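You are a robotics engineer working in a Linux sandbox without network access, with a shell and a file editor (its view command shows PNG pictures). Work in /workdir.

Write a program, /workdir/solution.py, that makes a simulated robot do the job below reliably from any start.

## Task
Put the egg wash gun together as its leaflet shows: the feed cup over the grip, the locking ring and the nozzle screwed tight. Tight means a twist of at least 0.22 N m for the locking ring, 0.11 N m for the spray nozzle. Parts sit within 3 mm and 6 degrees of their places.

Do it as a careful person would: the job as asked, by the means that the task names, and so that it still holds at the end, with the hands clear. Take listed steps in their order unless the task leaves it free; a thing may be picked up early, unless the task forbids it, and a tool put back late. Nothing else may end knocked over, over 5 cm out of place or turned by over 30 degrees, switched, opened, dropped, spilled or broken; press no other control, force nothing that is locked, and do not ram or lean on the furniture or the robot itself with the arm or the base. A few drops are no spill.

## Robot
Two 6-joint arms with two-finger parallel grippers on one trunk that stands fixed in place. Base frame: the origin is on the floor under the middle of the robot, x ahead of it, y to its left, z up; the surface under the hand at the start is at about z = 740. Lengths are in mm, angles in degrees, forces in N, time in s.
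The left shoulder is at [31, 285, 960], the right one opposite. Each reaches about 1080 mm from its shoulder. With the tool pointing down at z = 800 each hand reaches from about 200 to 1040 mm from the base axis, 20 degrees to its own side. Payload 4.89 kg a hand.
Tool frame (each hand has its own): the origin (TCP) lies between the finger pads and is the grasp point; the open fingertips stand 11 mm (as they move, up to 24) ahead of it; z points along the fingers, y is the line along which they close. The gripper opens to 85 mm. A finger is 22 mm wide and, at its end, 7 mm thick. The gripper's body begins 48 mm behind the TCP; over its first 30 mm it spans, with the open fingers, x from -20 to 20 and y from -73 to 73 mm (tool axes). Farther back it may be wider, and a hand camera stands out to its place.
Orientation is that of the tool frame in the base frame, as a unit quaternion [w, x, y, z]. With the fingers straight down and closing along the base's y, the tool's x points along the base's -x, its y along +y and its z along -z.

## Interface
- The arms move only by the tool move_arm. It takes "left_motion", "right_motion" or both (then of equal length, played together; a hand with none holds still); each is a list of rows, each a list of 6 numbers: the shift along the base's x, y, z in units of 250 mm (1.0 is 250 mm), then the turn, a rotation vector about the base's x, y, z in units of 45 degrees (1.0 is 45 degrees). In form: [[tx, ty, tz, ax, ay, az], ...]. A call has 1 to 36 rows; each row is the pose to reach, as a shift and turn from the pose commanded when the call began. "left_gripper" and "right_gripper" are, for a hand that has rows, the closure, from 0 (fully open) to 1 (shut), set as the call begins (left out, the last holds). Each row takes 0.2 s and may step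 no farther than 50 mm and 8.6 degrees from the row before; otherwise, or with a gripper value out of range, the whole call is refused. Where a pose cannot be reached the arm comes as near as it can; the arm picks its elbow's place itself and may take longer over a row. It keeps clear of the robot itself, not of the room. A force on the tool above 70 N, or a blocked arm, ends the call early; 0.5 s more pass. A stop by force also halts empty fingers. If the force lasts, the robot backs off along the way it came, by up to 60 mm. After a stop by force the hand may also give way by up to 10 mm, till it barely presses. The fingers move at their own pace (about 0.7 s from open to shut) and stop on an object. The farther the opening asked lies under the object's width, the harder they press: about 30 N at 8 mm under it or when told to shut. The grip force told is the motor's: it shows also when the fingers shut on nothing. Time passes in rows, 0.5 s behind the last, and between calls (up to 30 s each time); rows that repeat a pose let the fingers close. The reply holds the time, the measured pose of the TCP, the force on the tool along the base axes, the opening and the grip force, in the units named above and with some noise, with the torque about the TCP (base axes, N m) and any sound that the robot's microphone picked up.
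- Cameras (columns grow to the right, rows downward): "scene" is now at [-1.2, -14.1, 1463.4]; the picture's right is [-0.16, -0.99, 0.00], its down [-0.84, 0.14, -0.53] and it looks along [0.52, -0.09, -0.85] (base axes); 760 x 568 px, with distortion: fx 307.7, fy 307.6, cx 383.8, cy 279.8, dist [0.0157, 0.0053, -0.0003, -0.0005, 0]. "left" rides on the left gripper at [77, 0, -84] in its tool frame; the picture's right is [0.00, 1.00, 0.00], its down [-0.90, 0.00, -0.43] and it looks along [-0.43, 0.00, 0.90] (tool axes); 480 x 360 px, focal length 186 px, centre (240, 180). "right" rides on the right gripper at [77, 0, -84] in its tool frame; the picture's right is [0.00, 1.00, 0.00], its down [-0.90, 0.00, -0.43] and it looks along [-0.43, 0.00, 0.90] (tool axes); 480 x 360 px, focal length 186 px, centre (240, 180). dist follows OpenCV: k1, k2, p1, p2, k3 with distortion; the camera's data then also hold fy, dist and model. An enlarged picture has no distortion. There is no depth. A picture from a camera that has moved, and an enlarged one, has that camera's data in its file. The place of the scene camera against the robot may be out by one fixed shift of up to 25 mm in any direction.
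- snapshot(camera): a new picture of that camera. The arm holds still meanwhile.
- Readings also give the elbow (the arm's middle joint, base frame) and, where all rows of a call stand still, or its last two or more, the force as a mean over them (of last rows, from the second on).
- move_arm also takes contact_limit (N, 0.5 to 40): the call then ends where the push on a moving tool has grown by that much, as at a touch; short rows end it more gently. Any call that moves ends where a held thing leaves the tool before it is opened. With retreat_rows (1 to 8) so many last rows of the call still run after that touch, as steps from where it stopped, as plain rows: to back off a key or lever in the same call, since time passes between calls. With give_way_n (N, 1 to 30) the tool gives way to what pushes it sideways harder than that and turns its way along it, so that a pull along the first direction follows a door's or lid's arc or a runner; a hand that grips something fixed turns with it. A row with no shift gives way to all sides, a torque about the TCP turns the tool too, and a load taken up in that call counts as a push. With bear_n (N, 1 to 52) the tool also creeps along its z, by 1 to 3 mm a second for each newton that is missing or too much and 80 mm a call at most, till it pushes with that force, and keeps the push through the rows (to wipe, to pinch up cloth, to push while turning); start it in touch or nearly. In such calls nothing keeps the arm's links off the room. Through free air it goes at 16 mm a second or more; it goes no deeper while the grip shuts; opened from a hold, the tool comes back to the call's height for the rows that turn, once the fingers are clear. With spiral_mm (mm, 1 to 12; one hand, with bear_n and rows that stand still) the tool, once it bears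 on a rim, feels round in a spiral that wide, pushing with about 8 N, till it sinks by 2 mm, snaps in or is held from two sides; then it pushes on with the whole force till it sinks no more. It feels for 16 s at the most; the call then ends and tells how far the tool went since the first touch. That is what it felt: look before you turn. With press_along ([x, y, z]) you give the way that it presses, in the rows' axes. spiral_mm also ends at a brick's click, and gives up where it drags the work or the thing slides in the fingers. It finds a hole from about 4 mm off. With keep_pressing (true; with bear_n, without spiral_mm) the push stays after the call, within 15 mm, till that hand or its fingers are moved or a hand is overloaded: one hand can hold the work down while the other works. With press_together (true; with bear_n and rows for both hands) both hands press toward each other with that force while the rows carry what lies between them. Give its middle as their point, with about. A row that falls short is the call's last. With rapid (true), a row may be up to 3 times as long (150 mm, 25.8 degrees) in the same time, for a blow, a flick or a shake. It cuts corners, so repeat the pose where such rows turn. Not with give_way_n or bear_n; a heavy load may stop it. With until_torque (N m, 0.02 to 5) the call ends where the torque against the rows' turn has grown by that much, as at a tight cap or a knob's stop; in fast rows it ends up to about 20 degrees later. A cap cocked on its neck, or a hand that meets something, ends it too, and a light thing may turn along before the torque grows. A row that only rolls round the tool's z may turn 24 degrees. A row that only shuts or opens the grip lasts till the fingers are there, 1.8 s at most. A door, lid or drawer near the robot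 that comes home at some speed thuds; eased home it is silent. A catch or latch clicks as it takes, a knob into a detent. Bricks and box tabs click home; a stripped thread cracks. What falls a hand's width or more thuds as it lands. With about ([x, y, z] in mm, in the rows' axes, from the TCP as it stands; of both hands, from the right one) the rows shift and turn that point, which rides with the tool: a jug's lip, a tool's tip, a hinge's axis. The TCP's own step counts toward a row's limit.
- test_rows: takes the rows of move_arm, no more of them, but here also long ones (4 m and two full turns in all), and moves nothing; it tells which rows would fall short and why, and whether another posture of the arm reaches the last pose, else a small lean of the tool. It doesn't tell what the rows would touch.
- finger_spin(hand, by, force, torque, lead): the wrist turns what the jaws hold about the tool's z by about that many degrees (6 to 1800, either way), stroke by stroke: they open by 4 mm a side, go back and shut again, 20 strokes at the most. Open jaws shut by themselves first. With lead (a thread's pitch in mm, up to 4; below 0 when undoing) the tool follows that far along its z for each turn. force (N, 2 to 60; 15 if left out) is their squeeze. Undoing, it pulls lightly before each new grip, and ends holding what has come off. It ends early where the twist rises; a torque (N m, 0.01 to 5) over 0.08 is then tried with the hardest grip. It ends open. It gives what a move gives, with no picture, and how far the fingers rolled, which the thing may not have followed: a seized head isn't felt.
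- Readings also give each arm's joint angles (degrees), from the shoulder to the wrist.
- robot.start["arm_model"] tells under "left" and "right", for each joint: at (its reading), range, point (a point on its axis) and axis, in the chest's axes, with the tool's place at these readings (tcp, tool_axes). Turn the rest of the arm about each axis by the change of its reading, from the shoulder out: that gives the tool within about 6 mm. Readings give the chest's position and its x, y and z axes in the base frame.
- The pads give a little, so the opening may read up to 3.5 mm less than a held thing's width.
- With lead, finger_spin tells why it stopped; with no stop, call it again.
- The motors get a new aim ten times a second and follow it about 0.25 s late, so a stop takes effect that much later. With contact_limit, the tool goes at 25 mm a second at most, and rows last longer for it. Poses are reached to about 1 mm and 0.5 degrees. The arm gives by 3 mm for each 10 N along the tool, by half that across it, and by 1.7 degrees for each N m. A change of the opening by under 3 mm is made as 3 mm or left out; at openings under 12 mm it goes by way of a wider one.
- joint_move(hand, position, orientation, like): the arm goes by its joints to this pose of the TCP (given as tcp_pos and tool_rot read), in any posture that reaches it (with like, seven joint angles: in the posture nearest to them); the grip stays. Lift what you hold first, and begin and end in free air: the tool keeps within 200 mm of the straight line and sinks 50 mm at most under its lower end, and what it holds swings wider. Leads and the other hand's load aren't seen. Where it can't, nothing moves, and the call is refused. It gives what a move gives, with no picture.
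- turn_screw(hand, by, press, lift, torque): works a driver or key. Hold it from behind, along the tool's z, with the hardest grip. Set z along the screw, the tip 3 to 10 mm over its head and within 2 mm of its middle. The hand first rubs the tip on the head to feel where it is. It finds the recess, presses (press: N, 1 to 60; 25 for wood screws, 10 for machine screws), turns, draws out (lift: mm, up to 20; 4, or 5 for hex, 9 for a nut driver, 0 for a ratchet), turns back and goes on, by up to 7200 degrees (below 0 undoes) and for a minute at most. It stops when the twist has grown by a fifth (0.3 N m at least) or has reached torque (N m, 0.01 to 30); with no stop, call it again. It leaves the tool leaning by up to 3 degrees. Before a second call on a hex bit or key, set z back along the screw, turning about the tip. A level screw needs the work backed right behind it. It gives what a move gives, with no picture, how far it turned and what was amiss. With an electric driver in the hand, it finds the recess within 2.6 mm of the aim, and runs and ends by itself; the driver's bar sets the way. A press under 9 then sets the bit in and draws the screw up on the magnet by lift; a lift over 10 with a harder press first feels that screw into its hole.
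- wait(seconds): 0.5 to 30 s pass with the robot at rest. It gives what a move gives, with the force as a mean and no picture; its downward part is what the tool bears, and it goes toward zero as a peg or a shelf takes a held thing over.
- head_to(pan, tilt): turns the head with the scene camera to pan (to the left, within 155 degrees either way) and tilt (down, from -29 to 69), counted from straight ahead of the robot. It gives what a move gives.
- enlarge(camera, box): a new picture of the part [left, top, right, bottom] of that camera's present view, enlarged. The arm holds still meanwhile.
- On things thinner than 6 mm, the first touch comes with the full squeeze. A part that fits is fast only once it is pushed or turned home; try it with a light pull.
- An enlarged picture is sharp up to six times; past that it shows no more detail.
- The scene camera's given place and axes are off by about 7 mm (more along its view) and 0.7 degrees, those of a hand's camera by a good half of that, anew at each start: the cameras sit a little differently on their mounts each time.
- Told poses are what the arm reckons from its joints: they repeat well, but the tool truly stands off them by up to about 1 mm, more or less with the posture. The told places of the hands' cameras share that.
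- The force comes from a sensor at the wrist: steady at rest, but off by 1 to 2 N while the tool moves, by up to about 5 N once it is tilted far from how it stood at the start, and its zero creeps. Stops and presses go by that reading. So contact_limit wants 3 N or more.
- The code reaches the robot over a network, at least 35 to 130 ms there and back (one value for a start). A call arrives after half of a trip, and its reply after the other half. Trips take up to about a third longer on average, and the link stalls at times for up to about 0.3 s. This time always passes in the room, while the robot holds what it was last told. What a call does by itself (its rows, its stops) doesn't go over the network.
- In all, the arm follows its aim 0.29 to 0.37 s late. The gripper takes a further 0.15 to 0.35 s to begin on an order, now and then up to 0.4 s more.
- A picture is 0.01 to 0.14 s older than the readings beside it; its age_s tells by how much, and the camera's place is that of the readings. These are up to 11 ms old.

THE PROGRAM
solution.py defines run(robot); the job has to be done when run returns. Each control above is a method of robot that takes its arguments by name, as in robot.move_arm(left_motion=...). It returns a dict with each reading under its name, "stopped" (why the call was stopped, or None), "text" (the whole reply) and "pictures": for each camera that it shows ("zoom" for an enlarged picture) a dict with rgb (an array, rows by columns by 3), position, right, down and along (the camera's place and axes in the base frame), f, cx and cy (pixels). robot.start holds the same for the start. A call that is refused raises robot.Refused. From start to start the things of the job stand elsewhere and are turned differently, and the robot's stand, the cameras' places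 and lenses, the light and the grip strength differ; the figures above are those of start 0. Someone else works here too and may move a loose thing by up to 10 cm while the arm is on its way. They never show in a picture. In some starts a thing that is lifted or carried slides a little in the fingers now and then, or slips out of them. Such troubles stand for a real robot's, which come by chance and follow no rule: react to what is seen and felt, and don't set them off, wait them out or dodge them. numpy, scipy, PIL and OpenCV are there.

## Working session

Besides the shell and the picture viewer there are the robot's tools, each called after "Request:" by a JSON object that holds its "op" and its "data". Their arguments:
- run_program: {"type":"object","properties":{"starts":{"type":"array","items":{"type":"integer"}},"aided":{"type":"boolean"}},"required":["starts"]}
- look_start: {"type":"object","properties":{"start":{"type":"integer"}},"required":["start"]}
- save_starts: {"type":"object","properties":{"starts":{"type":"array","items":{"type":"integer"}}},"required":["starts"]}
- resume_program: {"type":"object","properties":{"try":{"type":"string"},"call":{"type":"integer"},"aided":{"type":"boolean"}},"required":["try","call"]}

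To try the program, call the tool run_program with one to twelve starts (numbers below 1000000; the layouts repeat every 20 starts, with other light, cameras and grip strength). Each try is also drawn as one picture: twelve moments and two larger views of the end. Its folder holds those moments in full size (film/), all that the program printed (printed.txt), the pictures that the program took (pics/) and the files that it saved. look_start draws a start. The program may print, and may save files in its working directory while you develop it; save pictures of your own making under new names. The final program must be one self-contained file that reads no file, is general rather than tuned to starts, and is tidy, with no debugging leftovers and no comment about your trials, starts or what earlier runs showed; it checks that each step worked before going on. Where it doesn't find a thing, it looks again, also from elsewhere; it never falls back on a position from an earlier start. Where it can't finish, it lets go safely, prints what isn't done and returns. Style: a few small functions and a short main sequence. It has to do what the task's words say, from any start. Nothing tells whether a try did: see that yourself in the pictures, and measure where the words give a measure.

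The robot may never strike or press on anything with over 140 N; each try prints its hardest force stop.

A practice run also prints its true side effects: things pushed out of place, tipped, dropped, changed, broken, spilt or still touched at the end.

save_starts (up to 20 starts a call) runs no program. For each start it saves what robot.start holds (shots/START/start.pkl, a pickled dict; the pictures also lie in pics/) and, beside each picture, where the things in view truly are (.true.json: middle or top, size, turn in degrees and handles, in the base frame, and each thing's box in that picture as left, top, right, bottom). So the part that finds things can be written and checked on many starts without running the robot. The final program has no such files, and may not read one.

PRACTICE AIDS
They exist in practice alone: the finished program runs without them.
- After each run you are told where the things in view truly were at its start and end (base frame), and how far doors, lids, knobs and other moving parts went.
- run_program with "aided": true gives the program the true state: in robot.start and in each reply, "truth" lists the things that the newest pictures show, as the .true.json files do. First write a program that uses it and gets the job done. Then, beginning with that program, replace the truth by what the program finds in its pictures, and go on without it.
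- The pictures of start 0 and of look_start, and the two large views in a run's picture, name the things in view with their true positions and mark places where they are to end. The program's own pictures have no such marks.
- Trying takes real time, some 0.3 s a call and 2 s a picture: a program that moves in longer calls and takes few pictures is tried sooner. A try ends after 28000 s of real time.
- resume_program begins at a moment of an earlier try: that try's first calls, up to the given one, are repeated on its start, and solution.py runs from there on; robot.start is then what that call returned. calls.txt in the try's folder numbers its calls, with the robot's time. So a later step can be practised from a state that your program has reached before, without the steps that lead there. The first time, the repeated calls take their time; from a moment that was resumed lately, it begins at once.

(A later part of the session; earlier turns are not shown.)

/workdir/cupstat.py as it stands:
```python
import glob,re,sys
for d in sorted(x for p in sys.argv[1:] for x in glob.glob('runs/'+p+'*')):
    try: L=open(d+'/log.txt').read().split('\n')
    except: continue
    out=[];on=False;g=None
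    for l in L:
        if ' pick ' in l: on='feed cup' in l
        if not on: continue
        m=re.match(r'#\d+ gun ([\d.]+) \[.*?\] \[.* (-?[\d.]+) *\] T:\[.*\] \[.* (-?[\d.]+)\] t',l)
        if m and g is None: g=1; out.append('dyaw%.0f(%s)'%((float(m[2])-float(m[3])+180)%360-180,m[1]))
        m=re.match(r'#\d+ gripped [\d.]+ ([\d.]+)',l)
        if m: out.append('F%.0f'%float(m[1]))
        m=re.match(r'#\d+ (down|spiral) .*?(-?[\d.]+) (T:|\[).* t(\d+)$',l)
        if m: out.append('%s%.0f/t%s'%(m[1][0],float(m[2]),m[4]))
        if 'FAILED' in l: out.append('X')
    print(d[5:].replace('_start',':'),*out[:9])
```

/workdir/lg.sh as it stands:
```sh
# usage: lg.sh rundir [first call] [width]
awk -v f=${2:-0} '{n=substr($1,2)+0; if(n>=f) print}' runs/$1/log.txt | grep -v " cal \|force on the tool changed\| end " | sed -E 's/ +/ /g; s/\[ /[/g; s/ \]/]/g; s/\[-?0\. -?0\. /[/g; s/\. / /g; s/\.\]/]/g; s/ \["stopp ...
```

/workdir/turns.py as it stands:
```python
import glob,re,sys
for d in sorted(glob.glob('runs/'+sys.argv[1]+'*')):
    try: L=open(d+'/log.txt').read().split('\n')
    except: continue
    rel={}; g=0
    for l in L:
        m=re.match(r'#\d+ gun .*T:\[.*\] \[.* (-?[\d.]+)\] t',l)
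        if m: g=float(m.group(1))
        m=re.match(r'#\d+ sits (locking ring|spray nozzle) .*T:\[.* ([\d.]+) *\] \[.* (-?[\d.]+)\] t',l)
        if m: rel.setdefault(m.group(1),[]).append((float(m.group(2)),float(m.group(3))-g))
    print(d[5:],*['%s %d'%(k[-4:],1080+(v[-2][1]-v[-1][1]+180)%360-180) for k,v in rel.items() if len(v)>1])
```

Request:
{"op": "run_program", "data": {"starts": [171,175,178], "aided": true}}

```text
start 171: the program ran to its end; ended at 1163 s after 362 calls; force stops 0; side effects: none; picture: runs/069_start171/film.png
truly, at the start (base frame, mm): spray gun body middle [488.0, 150.0, 786.0], turned 178.0 degrees; gun piston middle [385.0, 231.0, 766.0], turned 142.0 degrees; piston spring middle [438.0, 9.0, 750.0], turned -141.0 degrees; pump barrel middle [474.0, 318.0, 776.0], turned 80.0 degrees; feed cup middle [375.0, -190.0, 765.0], turned 82.0 degrees; swirl valve middle [492.0, 17.0, 748.0], turned 113.0 degrees; locking ring middle [536.0, 292.0, 751.0], turned -93.0 degrees; spray nozzle middle [448.0, 79.0, 754.0], turned -175.0 degrees; leaflet middle [792.0, 8.0, 873.0], turned -84.0 degrees
truly, at the end (base frame, mm): spray gun body middle [488.0, 149.0, 786.0], turned 179.0 degrees; pump barrel middle [549.0, 148.0, 853.0], turned 59.0 degrees; feed cup middle [504.0, 149.0, 863.0], turned 179.0 degrees; swirl valve middle [548.0, 148.0, 893.0], turned 128.0 degrees; locking ring middle [548.0, 148.0, 830.0], turned -120.0 degrees; spray nozzle middle [549.0, 148.0, 896.0], turned -121.0 degrees; frozen plain dough roll middle [595.0, -725.0, 764.0], turned -90.0 degrees; cube tin middle [615.0, -602.0, 767.0], turned -90.0 degrees

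start 175: the program ran to its end; ended at 1103 s after 329 calls; force stops 0; side effects: none; picture: runs/069_start175/film.png
truly, at the start (base frame, mm): spray gun body middle [684.0, -6.0, 786.0], turned -82.0 degrees; gun piston middle [434.0, 34.0, 766.0], turned -49.0 degrees; piston spring middle [715.0, 132.0, 750.0], turned -167.0 degrees; pump barrel middle [601.0, 220.0, 776.0], turned 125.0 degrees; feed cup middle [558.0, -258.0, 765.0], turned -166.0 degrees; swirl valve middle [498.0, 12.0, 748.0], turned -28.0 degrees; locking ring middle [436.0, -24.0, 751.0], turned 97.0 degrees; spray nozzle middle [599.0, 70.0, 754.0], turned -161.0 degrees; leaflet middle [865.0, 29.0, 873.0], turned -88.0 degrees
truly, at the end (base frame, mm): spray gun body middle [681.0, -4.0, 786.0], turned -91.0 degrees; piston spring middle [682.0, 56.0, 821.0], turned -104.0 degrees; pump barrel middle [682.0, 56.0, 853.0], turned 149.0 degrees; feed cup middle [681.0, 11.0, 863.0], turned -91.0 degrees; swirl valve middle [682.0, 56.0, 893.0], turned -14.0 degrees; locking ring middle [682.0, 56.0, 830.0], turned 64.0 degrees; spray nozzle middle [682.0, 56.0, 896.0], turned 58.0 degrees

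start 178: the program ran to its end; ended at 1341 s after 451 calls; force stops 0; side effects: none; picture: runs/069_start178/film.png
truly, at the start (base frame, mm): spray gun body middle [702.0, -62.0, 786.0], turned -54.0 degrees; gun piston middle [556.0, 241.0, 766.0], turned -46.0 degrees; piston spring middle [573.0, 115.0, 750.0], turned 149.0 degrees; pump barrel middle [425.0, 9.0, 776.0], turned -74.0 degrees; feed cup middle [527.0, -85.0, 765.0], turned -73.0 degrees; swirl valve middle [586.0, 203.0, 748.0], turned -44.0 degrees; locking ring middle [648.0, 128.0, 751.0], turned 89.0 degrees; spray nozzle middle [404.0, 151.0, 754.0], turned 9.0 degrees
truly, at the end (base frame, mm): spray gun body middle [707.0, -49.0, 786.0], turned -47.0 degrees; gun piston middle [666.0, -5.0, 832.0], turned -34.0 degrees; piston spring middle [666.0, -5.0, 821.0], turned 153.0 degrees; pump barrel middle [666.0, -5.0, 853.0], turned -47.0 degrees; feed cup middle [696.0, -37.0, 863.0], turned -47.0 degrees; swirl valve middle [666.0, -5.0, 893.0], turned -154.0 degrees; locking ring middle [666.0, -5.0, 830.0], turned -16.0 degrees; spray nozzle middle [666.0, -5.0, 896.0], turned -171.0 degrees
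```

```bash
cd /workdir; python3 turns.py 069; python3 cupstat.py 069; for s in 171 175 178; do sh lg.sh 069_start$s 0 150 | grep -v "guess\|candidate" | sed -n '/pick feed cup/,/sits feed/p' | grep "load\|down\|spiral\|FAIL\|pressed" | sed 's/exp.*T:/T:/' | head -14; done
```

```text
069_start171 ring 1091 zzle 1079
069_start175 ring 1098 zzle 1080
069_start178 ring 1157 zzle 1080
069:171 F20 dyaw0(0.47) d-2/t3
069:175 X F32 dyaw0(0.49) d-0/t1
069:178 F22 dyaw-0(0.55) d-2/t3
#216 load feed cup 0.56 49.2 [0.56 -1.0 -0.25] x1.2 t0.5 T:[369.7 -234.2 752] [82] t0
#222 load feed cup 0.55 49.2 [0.92 0.36 0.31] x1.0 t-0.3 T:[549.6 148.6 925] [177] t0
#225 down stopped in row 15 (right hand): the forc -2.1 T:[548.6 148.6 835] [177] t3
#226 load feed cup 0.59 48.8 [-0.25 0.03 0.71] x0.3 t2.8 T:[548.6 148.6 835] [177] t3
#234 pressed 29.5 [1.5 -2.0 -18.7] T:[548.6 148.2 840] [179] t0
#225 FAILED the feed cup was no longer there
#250 load feed cup 0.54 49.2 [-0.91 0.28 -0.36] x0.9 t0.2 T:[575.8 -198.4 751] [-169] t0
#256 load feed cup 0.58 48.8 [0.13 -0.21 -0.15] x0.2 t-0.1 T:[675.2 52.6 924] [-89] t0
#259 down stopped in row 15 (left hand): the force -0.39 T:[674.2 53.6 838] [-89] t1
#260 load feed cup 0.60 48.8 [0.18 -0.17 0.07] x0.3 t0.5 T:[674.2 53.6 838] [-89] t1
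#267 pressed 29.9 [4.9 -1.0 -0.96] T:[679 52.7 840] [-90] t0
#228 load feed cup 0.60 48.8 [-0.3 0.25 0.18] x0.4 t-0.0 T:[512.9 -42.2 751] [-73] t0
#234 load feed cup 0.60 48.8 [0.39 0.03 -0.04] x0.4 t-0.3 T:[667.3 -11.0 924] [-58] t0
#237 down stopped in row 14 (right hand): the forc -1.8 T:[667.3 -12.0 835] [-58] t3
#238 load feed cup 0.58 48.8 [0.92 -0.36 0.36] x1.0 t1.8 T:[667.3 -12.0 835] [-58] t3
#245 pressed 29.6 [-0.33 2.3 -18.3] T:[666.6 -10.5 840] [-57] t0
```

```bash
cd /workdir; sh lg.sh 069_start178 0 150 | grep -v "guess\|candidate" | grep "FAILED\|ring\|spin\|confirm gun" | sed 's/exp.*T:/T:/' | cut -c1-135 | head -30
```

```text
#12 confirm gun 0.57 [669.8 -16.6] [-55.0] T:[666.7 -13.4] [-54] t0
#93 confirm locking ring 0.77 [647.4 127.5] [0] T:[648 128] [89] t0
#108 confirm spring 0.72 [572.8 115.5] [0] T:[573 115] [149] t0
#136 pick spring 245.9 left tilt 0 roll 3 width 14.4 put tilt 0 roll 1
#140 hover spring 0.72 [572.7 115.7] [0] T:[573 115] [149] t0
#145 load spring 0.66 14.7 [0.43 -0.18 -0.49] x0.1 t-0.6 T:[573 116 752] [149] t0
#150 load spring 0.75 14.4 [0.6 -0.3 -0.79] x0.1 t-0.8 T:[668 -14 894] [159] t0
#157 sits spring 0.80 0.05 [667.6 -14.4 810.6] [-54.2] T:[668 -14 811] [147] t0
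#181 pick locking ring 245.1 left tilt 0 roll 30 width 49.8 put tilt 0 roll 1
#185 hover locking ring 0.72 [647.5 127.6] [0] T:[648 128] [89] t0
#190 load locking ring 0.63 49.3 [0.53 -0.19 -0.28] x0.4 t-0.1 T:[648 128 752] [89] t0
#195 load locking ring 0.66 49.3 [0.19 -0.05 -0.06] x0.1 t0.0 T:[668 -13 924] [50] t0
#203 sits locking ring 0.68 -0.04 [667.0 -13.3 825.6] [-54.2] T:[667 -13 826] [53] t0
#208 finger_spin None ['fingers rolled: 900.0', 'strokes: 7']
#208 spin -0.60
#209 finger_spin the twist at the wrist rose to the torque asked for ['fingers rolled: 251.0', 'strokes: 4', 'stopped: the twist at the
#209 spin -15.3
#210 finger_spin None ['fingers rolled: 8.0', 'strokes: 1']
#210 spin -23.2
#214 sits locking ring 0.69 0.09 [666.6 -12.5 819.5] [-57.7] T:[667 -12 820] [-27] t0
#219 confirm gun 0.59 [666.1 -11.5] [-58.1] T:[666.2 -12.1] [-58] t0
#261 FAILED the fingers did not close on the swirl valve
#267 confirm gun 0.54 [665.6 -10.3] [-56.8] T:[666.3 -9.6] [-57] t0
#338 FAILED stopped in row 12 (left hand): the held thing left the tool; the commanded pose is now the measured one
#344 confirm gun 0.54 [665.7 -10.2] [-56.8] T:[666.3 -9.6] [-57] t0
#444 finger_spin None ['fingers rolled: 900.0', 'strokes: 7']
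#444 spin 0.00
#445 finger_spin the twist at the wrist rose to the torque asked for ['fingers rolled: 174.0', 'strokes: 4', 'stopped: the twist at the
#445 spin -2.7
#446 finger_spin the twist at the wrist rose to the torque asked for ['fingers rolled: 0.0', 'strokes: 2', 'stopped: the twist at the w
```

```bash
cd /workdir; ls; ls runs | tail -20; cat dev/final.sh 2>/dev/null || cat final.sh; wc -l dev/*.py
```

```text
build.sh
c4.out
chk.sh
cupstat.py
dev
dev_old
final.sh
final_v1.py
gunpics.py
lg.sh
m.png
m2.png
mont.py
pics
res.py
runs
shots
solution.py
start0
strip.py
turns.py
066_start165
066_start166
066_start167
066_start168
067_start169
067_start170
067_start171
067_start172
067_start173
067_start174
067_start175
067_start176
067_start177
067_start178
067_start179
067_start180
068_start171
069_start171
069_start175
069_start178
# usage: final.sh  -> solution.py without the development aids
cd /workdir/dev
cat p1_geometry.py p2_vision.py p3_hand.py p4_bench.py p5_job.py | grep -v '# dev$' > ../solution.py
cd ..; python3 -c "import solution"; awk 'length>120{print FILENAME": "FNR": "length}' solution.py; wc -l solution.py
    57 dev/base0.py
    14 dev/c0.py
    12 dev/c1.py
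    11 dev/c2.py
    22 dev/c3.py
    15 dev/c4.py
    18 dev/c5.py
    15 dev/c6.py
    29 dev/cal1.py
    29 dev/cal2.py
    10 dev/d0.py
    35 dev/d1.py
    58 dev/d2.py
    17 dev/d3.py
    78 dev/dbg.py
    28 dev/e1.py
    38 dev/e2.py
    29 dev/e3.py
    22 dev/e4.py
    13 dev/e5.py
    46 dev/geo.py
     9 dev/m1.py
   279 dev/p1_geometry.py
   193 dev/p2_vision.py
   182 dev/p3_hand.py
   235 dev/p4_bench.py
   399 dev/p5_job.py
    12 dev/r0.py
    24 dev/r1.py
    29 dev/r10.py
    15 dev/r11.py
    16 dev/r12.py
    23 dev/r13.py
    30 dev/r14.py
    15 dev/r15.py
    29 dev/r16.py
    38 dev/r17.py
    14 dev/r2.py
    11 dev/r3.py
     9 dev/r4.py
    16 dev/r5.py
     5 dev/r6.py
    22 dev/r7.py
    15 dev/r8.py
    25 dev/r9.py
     8 dev/t1.py
    41 dev/t2.py
    10 dev/t3.py
    17 dev/t4.py
     8 dev/t5.py
    15 dev/t6.py
   107 dev/vis.py
    92 dev/x1.py
    20 dev/x2.py
    20 dev/x3.py
    25 dev/x4.py
    21 dev/x5.py
    20 dev/x6.py
    18 dev/y1.py
    13 dev/z0.py
    26 dev/z1.py
  2702 total
```

```bash
cd /workdir/dev; cat p1_geometry.py p2_vision.py
```

```text
"""Puts the egg wash gun together: piston, spring, barrel, ring, cup, valve, nozzle.

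Lengths are in mm, angles in degrees, and poses are 4 x 4 matrices in the base frame.
Things are found and measured by fitting the edges of simple solid models to the pictures.
"""
from collections import Counter, namedtuple
from contextlib import suppress
from functools import lru_cache
from itertools import permutations

import cv2
import numpy as np
from numpy.linalg import inv, norm
from scipy.optimize import least_squares
from scipy.spatial.transform import Rotation

TABLE = 740.0


# ---------------------------------------------------------------- poses and shapes

def frame(shift=(0, 0, 0), turn=(0, 0, 0)):
    pose = np.eye(4)
    pose[:3, :3] = Rotation.from_rotvec(turn, degrees=True).as_matrix()
    pose[:3, 3] = shift
    return pose


def at(x=0, y=0, z=0, yaw=0):
    return frame((x, y, z), (0, 0, yaw))


def apply(pose, points):
    return np.asarray(points, float) @ pose[:3, :3].T + pose[:3, 3]


def unit(v):
    return v / np.maximum(norm(v, axis=-1, keepdims=True), 1e-9)


def wrap(angle):
    return (angle + 180) % 360 - 180


def bearing(v):
    return np.degrees(np.arctan2(v[1], v[0]))


def turn_of(pose):
    return Rotation.from_matrix(pose[:3, :3]).as_rotvec(degrees=True)


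def pitched(angle):
    return frame(turn=(0, angle, 0))


def spun(pose, point, yaw):
    """The pose turned about the upright through the point."""
    return at(*point, yaw) @ frame(-point) @ pose


def lifted(pose, height):
    return at(z=max(0, height - pose[2, 3])) @ pose


def tool_at(point, yaw):
    """Fingers down; at yaw 0 the camera is on the robot's side."""
    return at(*point, yaw) @ pitched(180)


def yaw_of(pose):
    return bearing(pose[:2, 0])


def tilt_of(pose):
    return np.degrees(np.arccos(np.clip(pose[2, 2], -1, 1)))


def lies(pose):
    return abs(pose[2, 2]) < 0.7


def ramp(value, low, high):
    return np.clip((value - low) / (high - low), 0, 1)


def grid(span, step, axes=((1, 0, 0), (0, 1, 0))):
    steps = np.arange(-(span // step), span // step + 1) * step
    return np.stack(np.meshgrid(*[steps] * len(axes)), -1).reshape(-1, len(axes)) @ np.array(axes, float)


# A shape is a tuple of solids.
Solid = namedtuple("Solid", "z0 z1 r0 r1 sides x y half_width hole")


def rod(z0, z1, r0, r1=None, sides=0, hole=False):
    """A round or hexagonal piece on the z axis, with radii r0 below and r1 above."""
    return Solid(z0, z1, r0, r0 if r1 is None else r1, sides, 0, 0, 0, hole)


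def block(x0, x1, width, z0, z1, y=0):
    return Solid(z0, z1, (x1 - x0) / 2, (x1 - x0) / 2, 4, (x0 + x1) / 2, y, width / 2, False)


def raised(shape, dz):
    return tuple(s._replace(z0=s.z0 + dz, z1=s.z1 + dz) for s in shape)


def distance(shape, points):
    """About how far the points lie outside the shape; negative inside it."""
    outer = inner = np.inf
    for s in shape:
        x, y, z = np.abs(points[..., 0] - s.x), np.abs(points[..., 1] - s.y), points[..., 2]
        r = s.r0 if s.r0 == s.r1 else s.r0 + (s.r1 - s.r0) * ramp(z, s.z0, s.z1)
        if s.sides == 4:
            side = np.maximum(x - r, y - s.half_width)
        else:
            side = (np.maximum(x, x / 2 + y * 0.866) if s.sides == 6 else np.hypot(x, y)) - r
        ends = np.maximum(s.z0 - z, z - s.z1)
        if s.hole:
            inner = np.minimum(inner, np.maximum(side, ends - 0.4))
        else:
            outer = np.minimum(outer, np.maximum(side, ends))
    return np.maximum(outer, -inner)


def edges_of(shape, step, eye=None):
    """Points on the shape's edges, and on its silhouette from the eye, with their directions."""
    starts, ends = [], []
    for s in shape:
        if s.sides == 4:
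            corners = np.array([(1, 1), (-1, 1), (-1, -1), (1, -1)]) * (1, s.half_width / s.r0)
        else:
            n = s.sides or max(12, int(6.3 * max(s.r0, s.r1) / step))
            a = (np.arange(n) + 0.5) * 2 * np.pi / n
            corners = np.c_[np.cos(a), np.sin(a)] / np.cos(np.pi / n)

        def rims(c):
            return [np.c_[c * r + (s.x, s.y), np.full(len(c), z)] for z, r in ((s.z0, s.r0), (s.z1, s.r1))]

        starts += rims(corners)
        ends += rims(np.roll(corners, 1, 0))
        if not s.sides and eye is not None:
            cosine = (s.r0 + (s.r1 - s.r0) * (eye[2] - s.z0) / (s.z1 - s.z0)) / norm(eye[:2])
            if abs(cosine) >= 1 or s.hole:
                continue
            a = np.arctan2(eye[1], eye[0]) + np.arccos(cosine) * np.array([1, -1])
            corners = np.c_[np.cos(a), np.sin(a)]
        starts.append(rims(corners)[0])
        ends.append(rims(corners)[1])
    starts, spans = np.vstack(starts), np.vstack(ends) - np.vstack(starts)
    counts = np.maximum(1, norm(spans, axis=1) / step).astype(int)
    line = np.repeat(np.arange(len(counts)), counts)
    share = np.concatenate([(np.arange(n) + 0.5) / n for n in counts])
    points = starts[line] + spans[line] * share[:, None]
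    keep = np.sort(np.unique(points.round(1), axis=0, return_index=True)[1])
    return points[keep], unit(spans[line][keep])


@lru_cache(None)
def rims_of(shape):
    return edges_of(shape, 4)[0]


@lru_cache(None)
def bulk_of(shape):
    """Points that fill the shape."""
    rims = rims_of(shape)
    axes = [np.arange(low, high, 6) for low, high in zip(rims.min(0), rims.max(0))]
    points = np.stack(np.meshgrid(*axes), -1).reshape(-1, 3)
    return np.vstack([rims, points[distance(shape, points) <= 0]])


def top_of(shape):
    return max(s.z1 for s in shape)


def size_of(shape):
    return np.ptp(rims_of(shape), axis=0).max()


def middle_of(shape):
    return (rims_of(shape).min(0) + rims_of(shape).max(0)) / 2


def outline(shape, pose, eye, step, others=()):
    """The edges that show from the eye, in the shape's frame. Other (shape, pose) may hide some."""
    eye = apply(inv(pose), eye)
    points, ways = edges_of(shape, step, eye)
    rays = points[:, None] + unit(eye - points)[:, None] * np.geomspace(0.3, 130, 44)[:, None]
    shows = (distance(shape, points) < 0.3) & (distance(shape, rays).min(1) > -0.08)
    for other, other_pose in others:
        shows[shows] = distance(other, apply(inv(other_pose) @ pose, rays[shows, 6:])).min(1) > -0.08
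    return points[shows], ways[shows]


# ---------------------------------------------------------------- the things of the job

MOUTH = (rod(91.9, 92, 19.4), rod(91.9, 92, 12.96, sides=6, hole=True))
HEAD = (rod(72, 77, 31), rod(77, 79, 31, 29), rod(79, 91, 20), rod(91, 92, 20, 19.4),
        rod(89.5, 92, 11.3, 12.96, sides=6, hole=True), rod(73, 89.5, 11.3, sides=6, hole=True))
BODY = HEAD + (block(-35, 35, 65, 1, 72), block(35, 125, 31, 10, 46), block(40, 74, 13, 46, 57),
               block(125, 157, 57, 0, 72))
EYE = (rod(16.4, 33.1, 15.05), rod(16.4, 33.1, 9.3, sides=6, hole=True), block(13, 33.3, 15.2, 18, 31.5))
STEEL = (-0.13, -0.2, 0)

Thing = namedtuple("Thing", [
    "name", "shape",
    "tone",  # its colour against the wood, see View.tones
    "tilts",  # of its axis, in the ways that it can rest; the usual one first
    "period",  # of its yaw; 15 if it is round
    "hold",  # when it stands: x and z of the fingertips, and its width between them
    "waist",  # when it lies: the lowest and highest z for the fingers, and its width between them
    "loose", "seat",  # its height on the gun when it is let go, and in the end
    "leeway",  # if it stops this much higher, it is caught on an edge
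    "pitch", "twist",  # of its thread, in mm and N m
], defaults=((0,), 15) + (None,) * 7)

GUN = Thing("gun", BODY, (-0.7, 0.25, -0.15), period=360)
LEAFLET = Thing("leaflet", (block(0, 7, 420, 0, 306),), (-0.17, -0.22, 0.15), (30,), period=360)
PISTON = Thing(
    "piston", (rod(0, 4.4, 10), rod(4.4, 50.4, 4), rod(50.4, 52.5, 4, 2.85)),
    STEEL, (0, 97), hold=(0, 32, 8), waist=(29, 50, 8), loose=66.2, seat=66.2, leeway=4)
SPRING = Thing(
    "spring", (rod(0, 20, 7.2), rod(0, 20, 5.8, hole=True)),
    STEEL, (0, 90), hold=(0, 7, 14.4), waist=(2, 20, 14.4), loose=92, seat=70.6, leeway=12)
BARREL = Thing(
    "pump barrel", (rod(0, 15.5, 11, sides=6), rod(15.5, 19.8, 17), rod(19.8, 38.7, 12),
                    rod(38.7, 57.8, 9.05, sides=6), rod(57.8, 59.3, 9.05, 7.75, sides=6),
                    rod(59.3, 71.2, 7.75), rod(71.2, 72.2, 7.75, 6.8), rod(68.3, 72.2, 5.3, hole=True)),
    (0.3, 0.7, -0.2), (0, 77, 100), 60, hold=(0, 41.5, 18), waist=(41, 58, 18), loose=76.5, seat=76.5, leeway=4)
RING = Thing(
    "locking ring", (rod(0, 20.4, 24.9), rod(20.4, 21.6, 24.9, 23.85),
                     rod(18, 21.6, 12.6, hole=True), rod(0, 18, 20.3, hole=True)),
    (-0.14, -0.24, -0.28), (0, 90, 180), hold=(0, 6, 49.8), waist=(2, 20, 49.8), loose=85.7, seat=79.5, leeway=3,
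    pitch=2, twist=0.22)
CUP = Thing(
    "feed cup", EYE + (block(33.3, 42, 49, 0.5, 49.5), block(42, 102, 46, 2, 48)),
    (-0.55, -0.7, -0.1), (0, 90), 360, hold=(66, 14, 49), loose=99, seat=99.5, leeway=10)
VALVE = Thing(
    "swirl valve", (rod(0, 4.3, 3.9), rod(4.3, 14.6, 6.4), rod(14.6, 16.8, 6.4, 4.6)),
    (0.8, -0.05, -0.16), (0, 90, 180), hold=(0, 6.5, 12.8), waist=(4.5, 14.6, 12.8), loose=144.3, seat=144.3, leeway=2)
NOZZLE = Thing(
    "spray nozzle", (rod(0, 23.4, 13.8), rod(23.4, 35.8, 13.8, 2.9),
                     rod(0, 1.5, 9.8, 8, hole=True), rod(1.5, 24, 8, hole=True)),
    STEEL, (90, 0), hold=(0, 12, 27.8), waist=(2, 23, 27.8), loose=143, seat=138.5, leeway=2, pitch=1.5, twist=0.11)
PARTS = (PISTON, SPRING, BARREL, RING, CUP, VALVE, NOZZLE)


def settled(thing, pose, point):
    """The pose shifted so that the thing is on the table, with its middle above the point."""
    lowest = apply(pose, rims_of(thing.shape))[:, 2].min()
    return at(*(point[:2] - apply(pose, middle_of(thing.shape))[:2]), TABLE - lowest) @ pose


def stances(thing):
    """The ways in which the thing can rest, the usual one first."""
    return [pitched(tilt) for tilt in thing.tilts] + [cup_rolled(90)] * (thing is CUP)


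def cup_rolled(angle):
    """A turn about the cup's long axis, in the cup's frame."""
    return frame((0, 0, 25), (angle, 0, 0)) @ at(z=-25)


def resting(thing, stance, point=(0, 0), yaw=0):
    return settled(thing, at(yaw=yaw) @ stance, point)


def rests(thing, stance):
    """All the poses that look different, in this stance."""
    yaws = range(0, 360, 15) if lies(stance) else range(0, thing.period if thing.period > 15 else 1, 6)
    return [resting(thing, stance, yaw=yaw) for yaw in yaws]


def gun_with(parts):
    """The shape of the gun with these parts at these heights."""
    whole = sum((raised(part.shape, height) for part, height in parts.items()), BODY)
    return tuple(s for s in whole if not s.hole) if parts else BODY


# ---------------------------------------------------------------- fitting models to pictures

class View:
    """A picture without distortion, and the pose of its camera."""

    def __init__(self, picture, mount=np.eye(4), shift=(0, 0, 0)):
        self.rgb, self.f = picture["rgb"], picture["f"]
        self.centre = np.array([picture["cx"], picture["cy"]]) - 0.5
        self.middle = np.array(self.rgb.shape[1::-1]) / 2
        self.told = np.eye(4)
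        self.told[:3] = np.c_[picture["right"], picture["down"], picture["along"], picture["position"]]
        self.pose = frame(shift) @ self.told @ mount
        self.eye = self.pose[:3, 3]
        self.image = cv2.GaussianBlur(np.sqrt(self.rgb.astype(np.float32) / 255 + 0.02), (0, 0), 0.8)

    def pixels(self, points):
        q = apply(inv(self.pose), points)
        return q[..., :2] / q[..., 2:] * self.f + self.centre

    def ground(self, uv, z):
        """The point at height z that this pixel shows."""
        ray = self.pose[:3, :3] @ np.r_[(uv - self.centre) / self.f, 1]
        return self.eye + ray * (z - self.eye[2]) / ray[2]

    def trace(self, pose, points, ways):
        """Where edge points lie in the picture, and their normals there."""
        uv = self.pixels(apply(pose, points))
        return uv, unit(self.pixels(apply(pose, points + 0.1 * ways)) - uv)[:, ::-1] * (1, -1)

    def scale(self, point):
        """Pixels per mm at that point."""
        return self.f / apply(inv(self.pose), point)[2]

    def shows(self, uv):
        return ((uv > 2) & (uv < 2 * self.middle - 3)).all(-1)

    def sample(self, uv, image=None):
        return cv2.remap(self.image if image is None else image, uv.astype(np.float32), None,
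                         cv2.INTER_LINEAR, borderMode=cv2.BORDER_REPLICATE)

    def corners(self, shape, pose):
        """For each solid, the polygon that it covers in the picture, in eighths of a pixel."""
        solids = (apply(pose, rims_of((s,))) for s in shape if not s.hole)
        ahead = (points[apply(inv(self.pose), points)[:, 2] > 20] for points in solids)
        return [cv2.convexHull(np.int32(self.pixels(points) * 8))[:, 0] for points in ahead if len(points)]

    def tones(self, window, known=()):
        """Each pixel's log R/G, log G/B and brightness against its surroundings; 0 on known (shape, pose)."""
        free = np.ones(self.rgb.shape[:2], np.uint8)
        for shape, pose in known:
            for polygon in self.corners(shape, pose):
                cv2.fillConvexPoly(free, polygon, 0, shift=3)
        free = cv2.erode(free, np.ones((9, 9)))[..., None]
        logs = np.log(cv2.GaussianBlur(self.rgb.astype(np.float32), (0, 0), 1) + 10)
        tones = logs @ np.float32([[1, 0, 0.11], [-1, 1, 0.11], [0, -1, 0.11]])
        tones = (tones - np.median(tones[free[..., 0] > 0], 0)) * free
        small = np.uint8(np.clip(tones[2::4, 2::4] * 200 + 128.5, 0, 255))
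        around = cv2.medianBlur(small, int(window * self.scale(self.ground(self.middle, TABLE)) / 4) | 1)
        return (tones - (cv2.resize(np.float32(around), free.shape[1::-1]) - 128) / 200) * free

    def contrast(self, uv, normals, floor):
        """How clearly the picture changes across these edge points and not along them, from 0 to 1."""
        across, along = (norm(self.sample(uv + way) - self.sample(uv - way), axis=2)
                         for way in (normals, normals[:, ::-1] * (1, -1)))
        return np.maximum(across - 2 * along, 0) / (across + floor)

    def nearest_edges(self, uv, normals, reach):
        """How far along each normal the picture has an edge, and how sure that is."""
        t = np.arange(-reach - 1, reach + 1.01, 0.5)
        profile = self.sample(uv[:, None] + normals[:, None] * t[:, None])
        slope, t = norm(profile[:, 2:] - profile[:, :-2], axis=2), t[2:-2]
        before, peak, after = slope[:, :-2], slope[:, 1:-1], slope[:, 2:]
        merit = np.where((peak >= before) & (peak > after), np.sqrt(peak) * np.exp(-(t / reach) ** 2), 0)
        i = np.arange(len(uv)), merit.argmax(1)
        offset = t[i[1]] + 0.25 * (before[i] - after[i]) / np.minimum(before[i] - 2 * peak[i] + after[i], -1e-6)
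        weight = np.where((merit[i] > 0) & self.shows(uv), np.minimum(peak[i] / 0.04, 1) ** 2, 0)
        return np.where(weight > 0, offset, 0), weight


def search(view, shape, poses, shifts, step, others=()):
    """The one of these poses, at one of these shifts, whose outline lies best on edges."""
    best = (-1, poses[0])
    for pose in poses:
        points, ways = outline(shape, pose, view.eye, max(step, 1.5), others)
        if len(points) < 8:
            continue
        pick = np.linspace(0, len(points) - 1, min(len(points), 150)).astype(int)
        normals = view.trace(pose, points[pick], ways[pick])[1] * max(1, 0.6 * step * view.scale(pose[:3, 3]))
        scores = view.contrast(view.pixels(apply(pose, points[pick]) + shifts[:, None]), normals, 0.05).mean(1)
        if scores.max() > best[0]:
            best = (scores.max(), frame(shifts[scores.argmax()]) @ pose)
    return best[1]


def refine(view, shape, pose, slack, others=(), axes=np.eye(4)):
    """Draws the outline onto the nearest edges. slack tells how far it may shift along and turn about the axes."""
    free = np.flatnonzero(slack)
    stiffness = np.diag((2 / np.array(slack, float)[free]) ** 2)
    pivot = frame(pose[:3, 3] - axes[:3, 3]) @ axes

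    def moved(values):
        change = np.zeros(6)
        change[free] = values
        return pivot @ frame(change[:3], change[3:]) @ inv(pivot) @ pose

    x = np.zeros(len(free))
    for reach in (5, 4, 3, 2, 2):
        points, ways = outline(shape, moved(x), view.eye, max(0.6, 3 / view.scale(pose[:3, 3])), others)
        if len(points) < 8:
            break
        uv, normals = view.trace(moved(x), points, ways)
        offset, sure = view.nearest_edges(uv, normals, reach)
        slopes = np.array([((view.pixels(apply(moved(x + 0.01 * e), points)) - uv) * normals).sum(1) / 0.01
                           for e in np.eye(len(x))]).T
        dx = np.zeros(len(x))
        for _ in range(5):
            weighted = slopes.T * sure / (1 + ((slopes @ dx - offset) * 3 / reach) ** 2) ** 2
            dx = np.linalg.solve(weighted @ slopes + stiffness, weighted @ offset - stiffness @ x)
        x += dx
    return moved(x)


def match(view, shape, pose, others=()):
    """How much of the outline lies on edges, from 0 to 1."""
    scale = view.scale(pose[:3, 3])
    uv, normals = view.trace(pose, *outline(shape, pose, view.eye, max(0.6, 3 / scale), others))
    shows = view.shows(uv)
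    if shows.sum() < max(8, len(uv) / 4):
        return 0
    near = uv + normals * np.linspace(-1, 1, 5)[:, None, None] * max(0.7, 0.4 * scale)
    return view.contrast(near, normals * max(1, 0.3 * scale), 0.01).max(0)[shows].mean()


def best_of(fits):
    return max(fits, key=lambda fit: fit[0], default=(0, None))


def fit(view, shape, pose, span, turn, others=(), pivot=None):
    """Fits a shape within span mm of the pose, and turn degrees about its middle or the pivot: (match, pose)."""
    pivot = apply(pose, middle_of(shape)) if pivot is None else pivot
    step, turn_step = max(0.8, span / 14), max(3, turn / 6)
    turned = [spun(pose, pivot, yaw) for yaw in grid(turn, turn_step, [[1]])[:, 0]]
    poses = [refine(view, shape, start, (3, 3, 0, 0, 0, min(turn, turn_step)), others)
             for start in (pose, search(view, shape, turned, grid(span, step), step, others))]
    exact, blocks = (tuple(s for s in shape if (s.sides == 4) == kind) for kind in (False, True))
    if exact and blocks:  # the blocks' edges are rounded, so the other pieces have the last word
        poses = [refine(view, exact, pose, (1, 1, 0, 0, 0, 1.5), [*others, (blocks, pose)]) for pose in poses]
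    return best_of((match(view, shape, pose, others), pose) for pose in poses)


def overlay(view, evidence, shape, pose):
    """Slides the shape's silhouette to where it best covers the evidence: (score, pose)."""
    polygons = view.corners(shape, pose)
    band = int(8 * view.scale(pose[:3, 3])) + 1
    low, high = np.vstack(polygons).min(0) // 8 - band, np.vstack(polygons).max(0) // 8 + band + 1
    mask = np.zeros((high - low)[::-1], np.float32)
    for polygon in polygons:
        cv2.fillConvexPoly(mask, np.int32(polygon - low * 8), 1, shift=3)
    reach = int(0.4 * max(mask.shape))
    patch = cv2.getRectSubPix(evidence, (high - low + 2 * reach).tolist(), ((low + high - 1) / 2).tolist())
    surplus = cv2.matchTemplate(patch, 2 * mask - cv2.dilate(mask, np.ones((2 * band + 1,) * 2)), cv2.TM_CCORR)
    scores = np.sqrt(np.maximum(surplus / mask.sum(), 0)) * cv2.matchTemplate(patch, mask, cv2.TM_CCOEFF_NORMED)
    _, score, _, corner = cv2.minMaxLoc(scores)
    middle = apply(pose, middle_of(shape))
    return score, frame(view.ground(view.pixels(middle) + corner - reach, middle[2]) - middle) @ pose


def spot(view, tones, thing, poses, count=4):
    """Where the thing may rest in one of these poses, by colour and silhouette: [(score, pose)]."""
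    strength, along = norm(tones, axis=2) + 1e-6, tones @ np.float32(unit(np.array(thing.tone)))
    alike = np.float32(ramp(along, 0, norm(thing.tone)) * ramp(along / strength, 0.6, 0.9))
    evidence = np.float32(alike + (1 - alike) * ramp(strength, 0.04, 0.16) / 2)
    middle = middle_of(thing.shape)
    size = np.median(np.ptp(rims_of(thing.shape), axis=0)) * view.scale(view.ground(view.middle, TABLE)) / 3.5
    blobs = cv2.GaussianBlur(alike, (0, 0), size) - cv2.GaussianBlur(alike, (0, 0), 2.5 * size)
    peaks = np.argwhere((blobs > 0.07) & (blobs == cv2.dilate(blobs, np.ones((int(5 * size) | 1,) * 2))))
    found = []
    for peak in sorted(peaks, key=lambda p: -blobs[tuple(p)]):
        point = view.ground(peak[::-1], apply(poses[0], middle)[2])
        if 200 < point[0] < (1000 if thing is LEAFLET else 880) and abs(point[1]) < 460 and len(found) < count:
            pose = best_of(overlay(view, evidence, thing.shape, at(*point[:2]) @ pose) for pose in poses)[1]
            found.append(overlay(view, evidence, thing.shape, pose))
    return found


def ink(view, cup):
    """How clearly print shows on top of a cup at this pose: below 0 if it is blank there, 0 if that is hidden."""
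    face = apply(cup, grid(16, 0.5) + (72, 0, 48))
    shades = view.sample(view.pixels(face).reshape(65, 65, 2))[..., 0]
    shows = unit(view.eye - face.mean(0)) @ cup[:3, 2] > 0.25
    return shows * (np.std(shades / cv2.GaussianBlur(shades, (0, 0), 4)) - 0.012)
```

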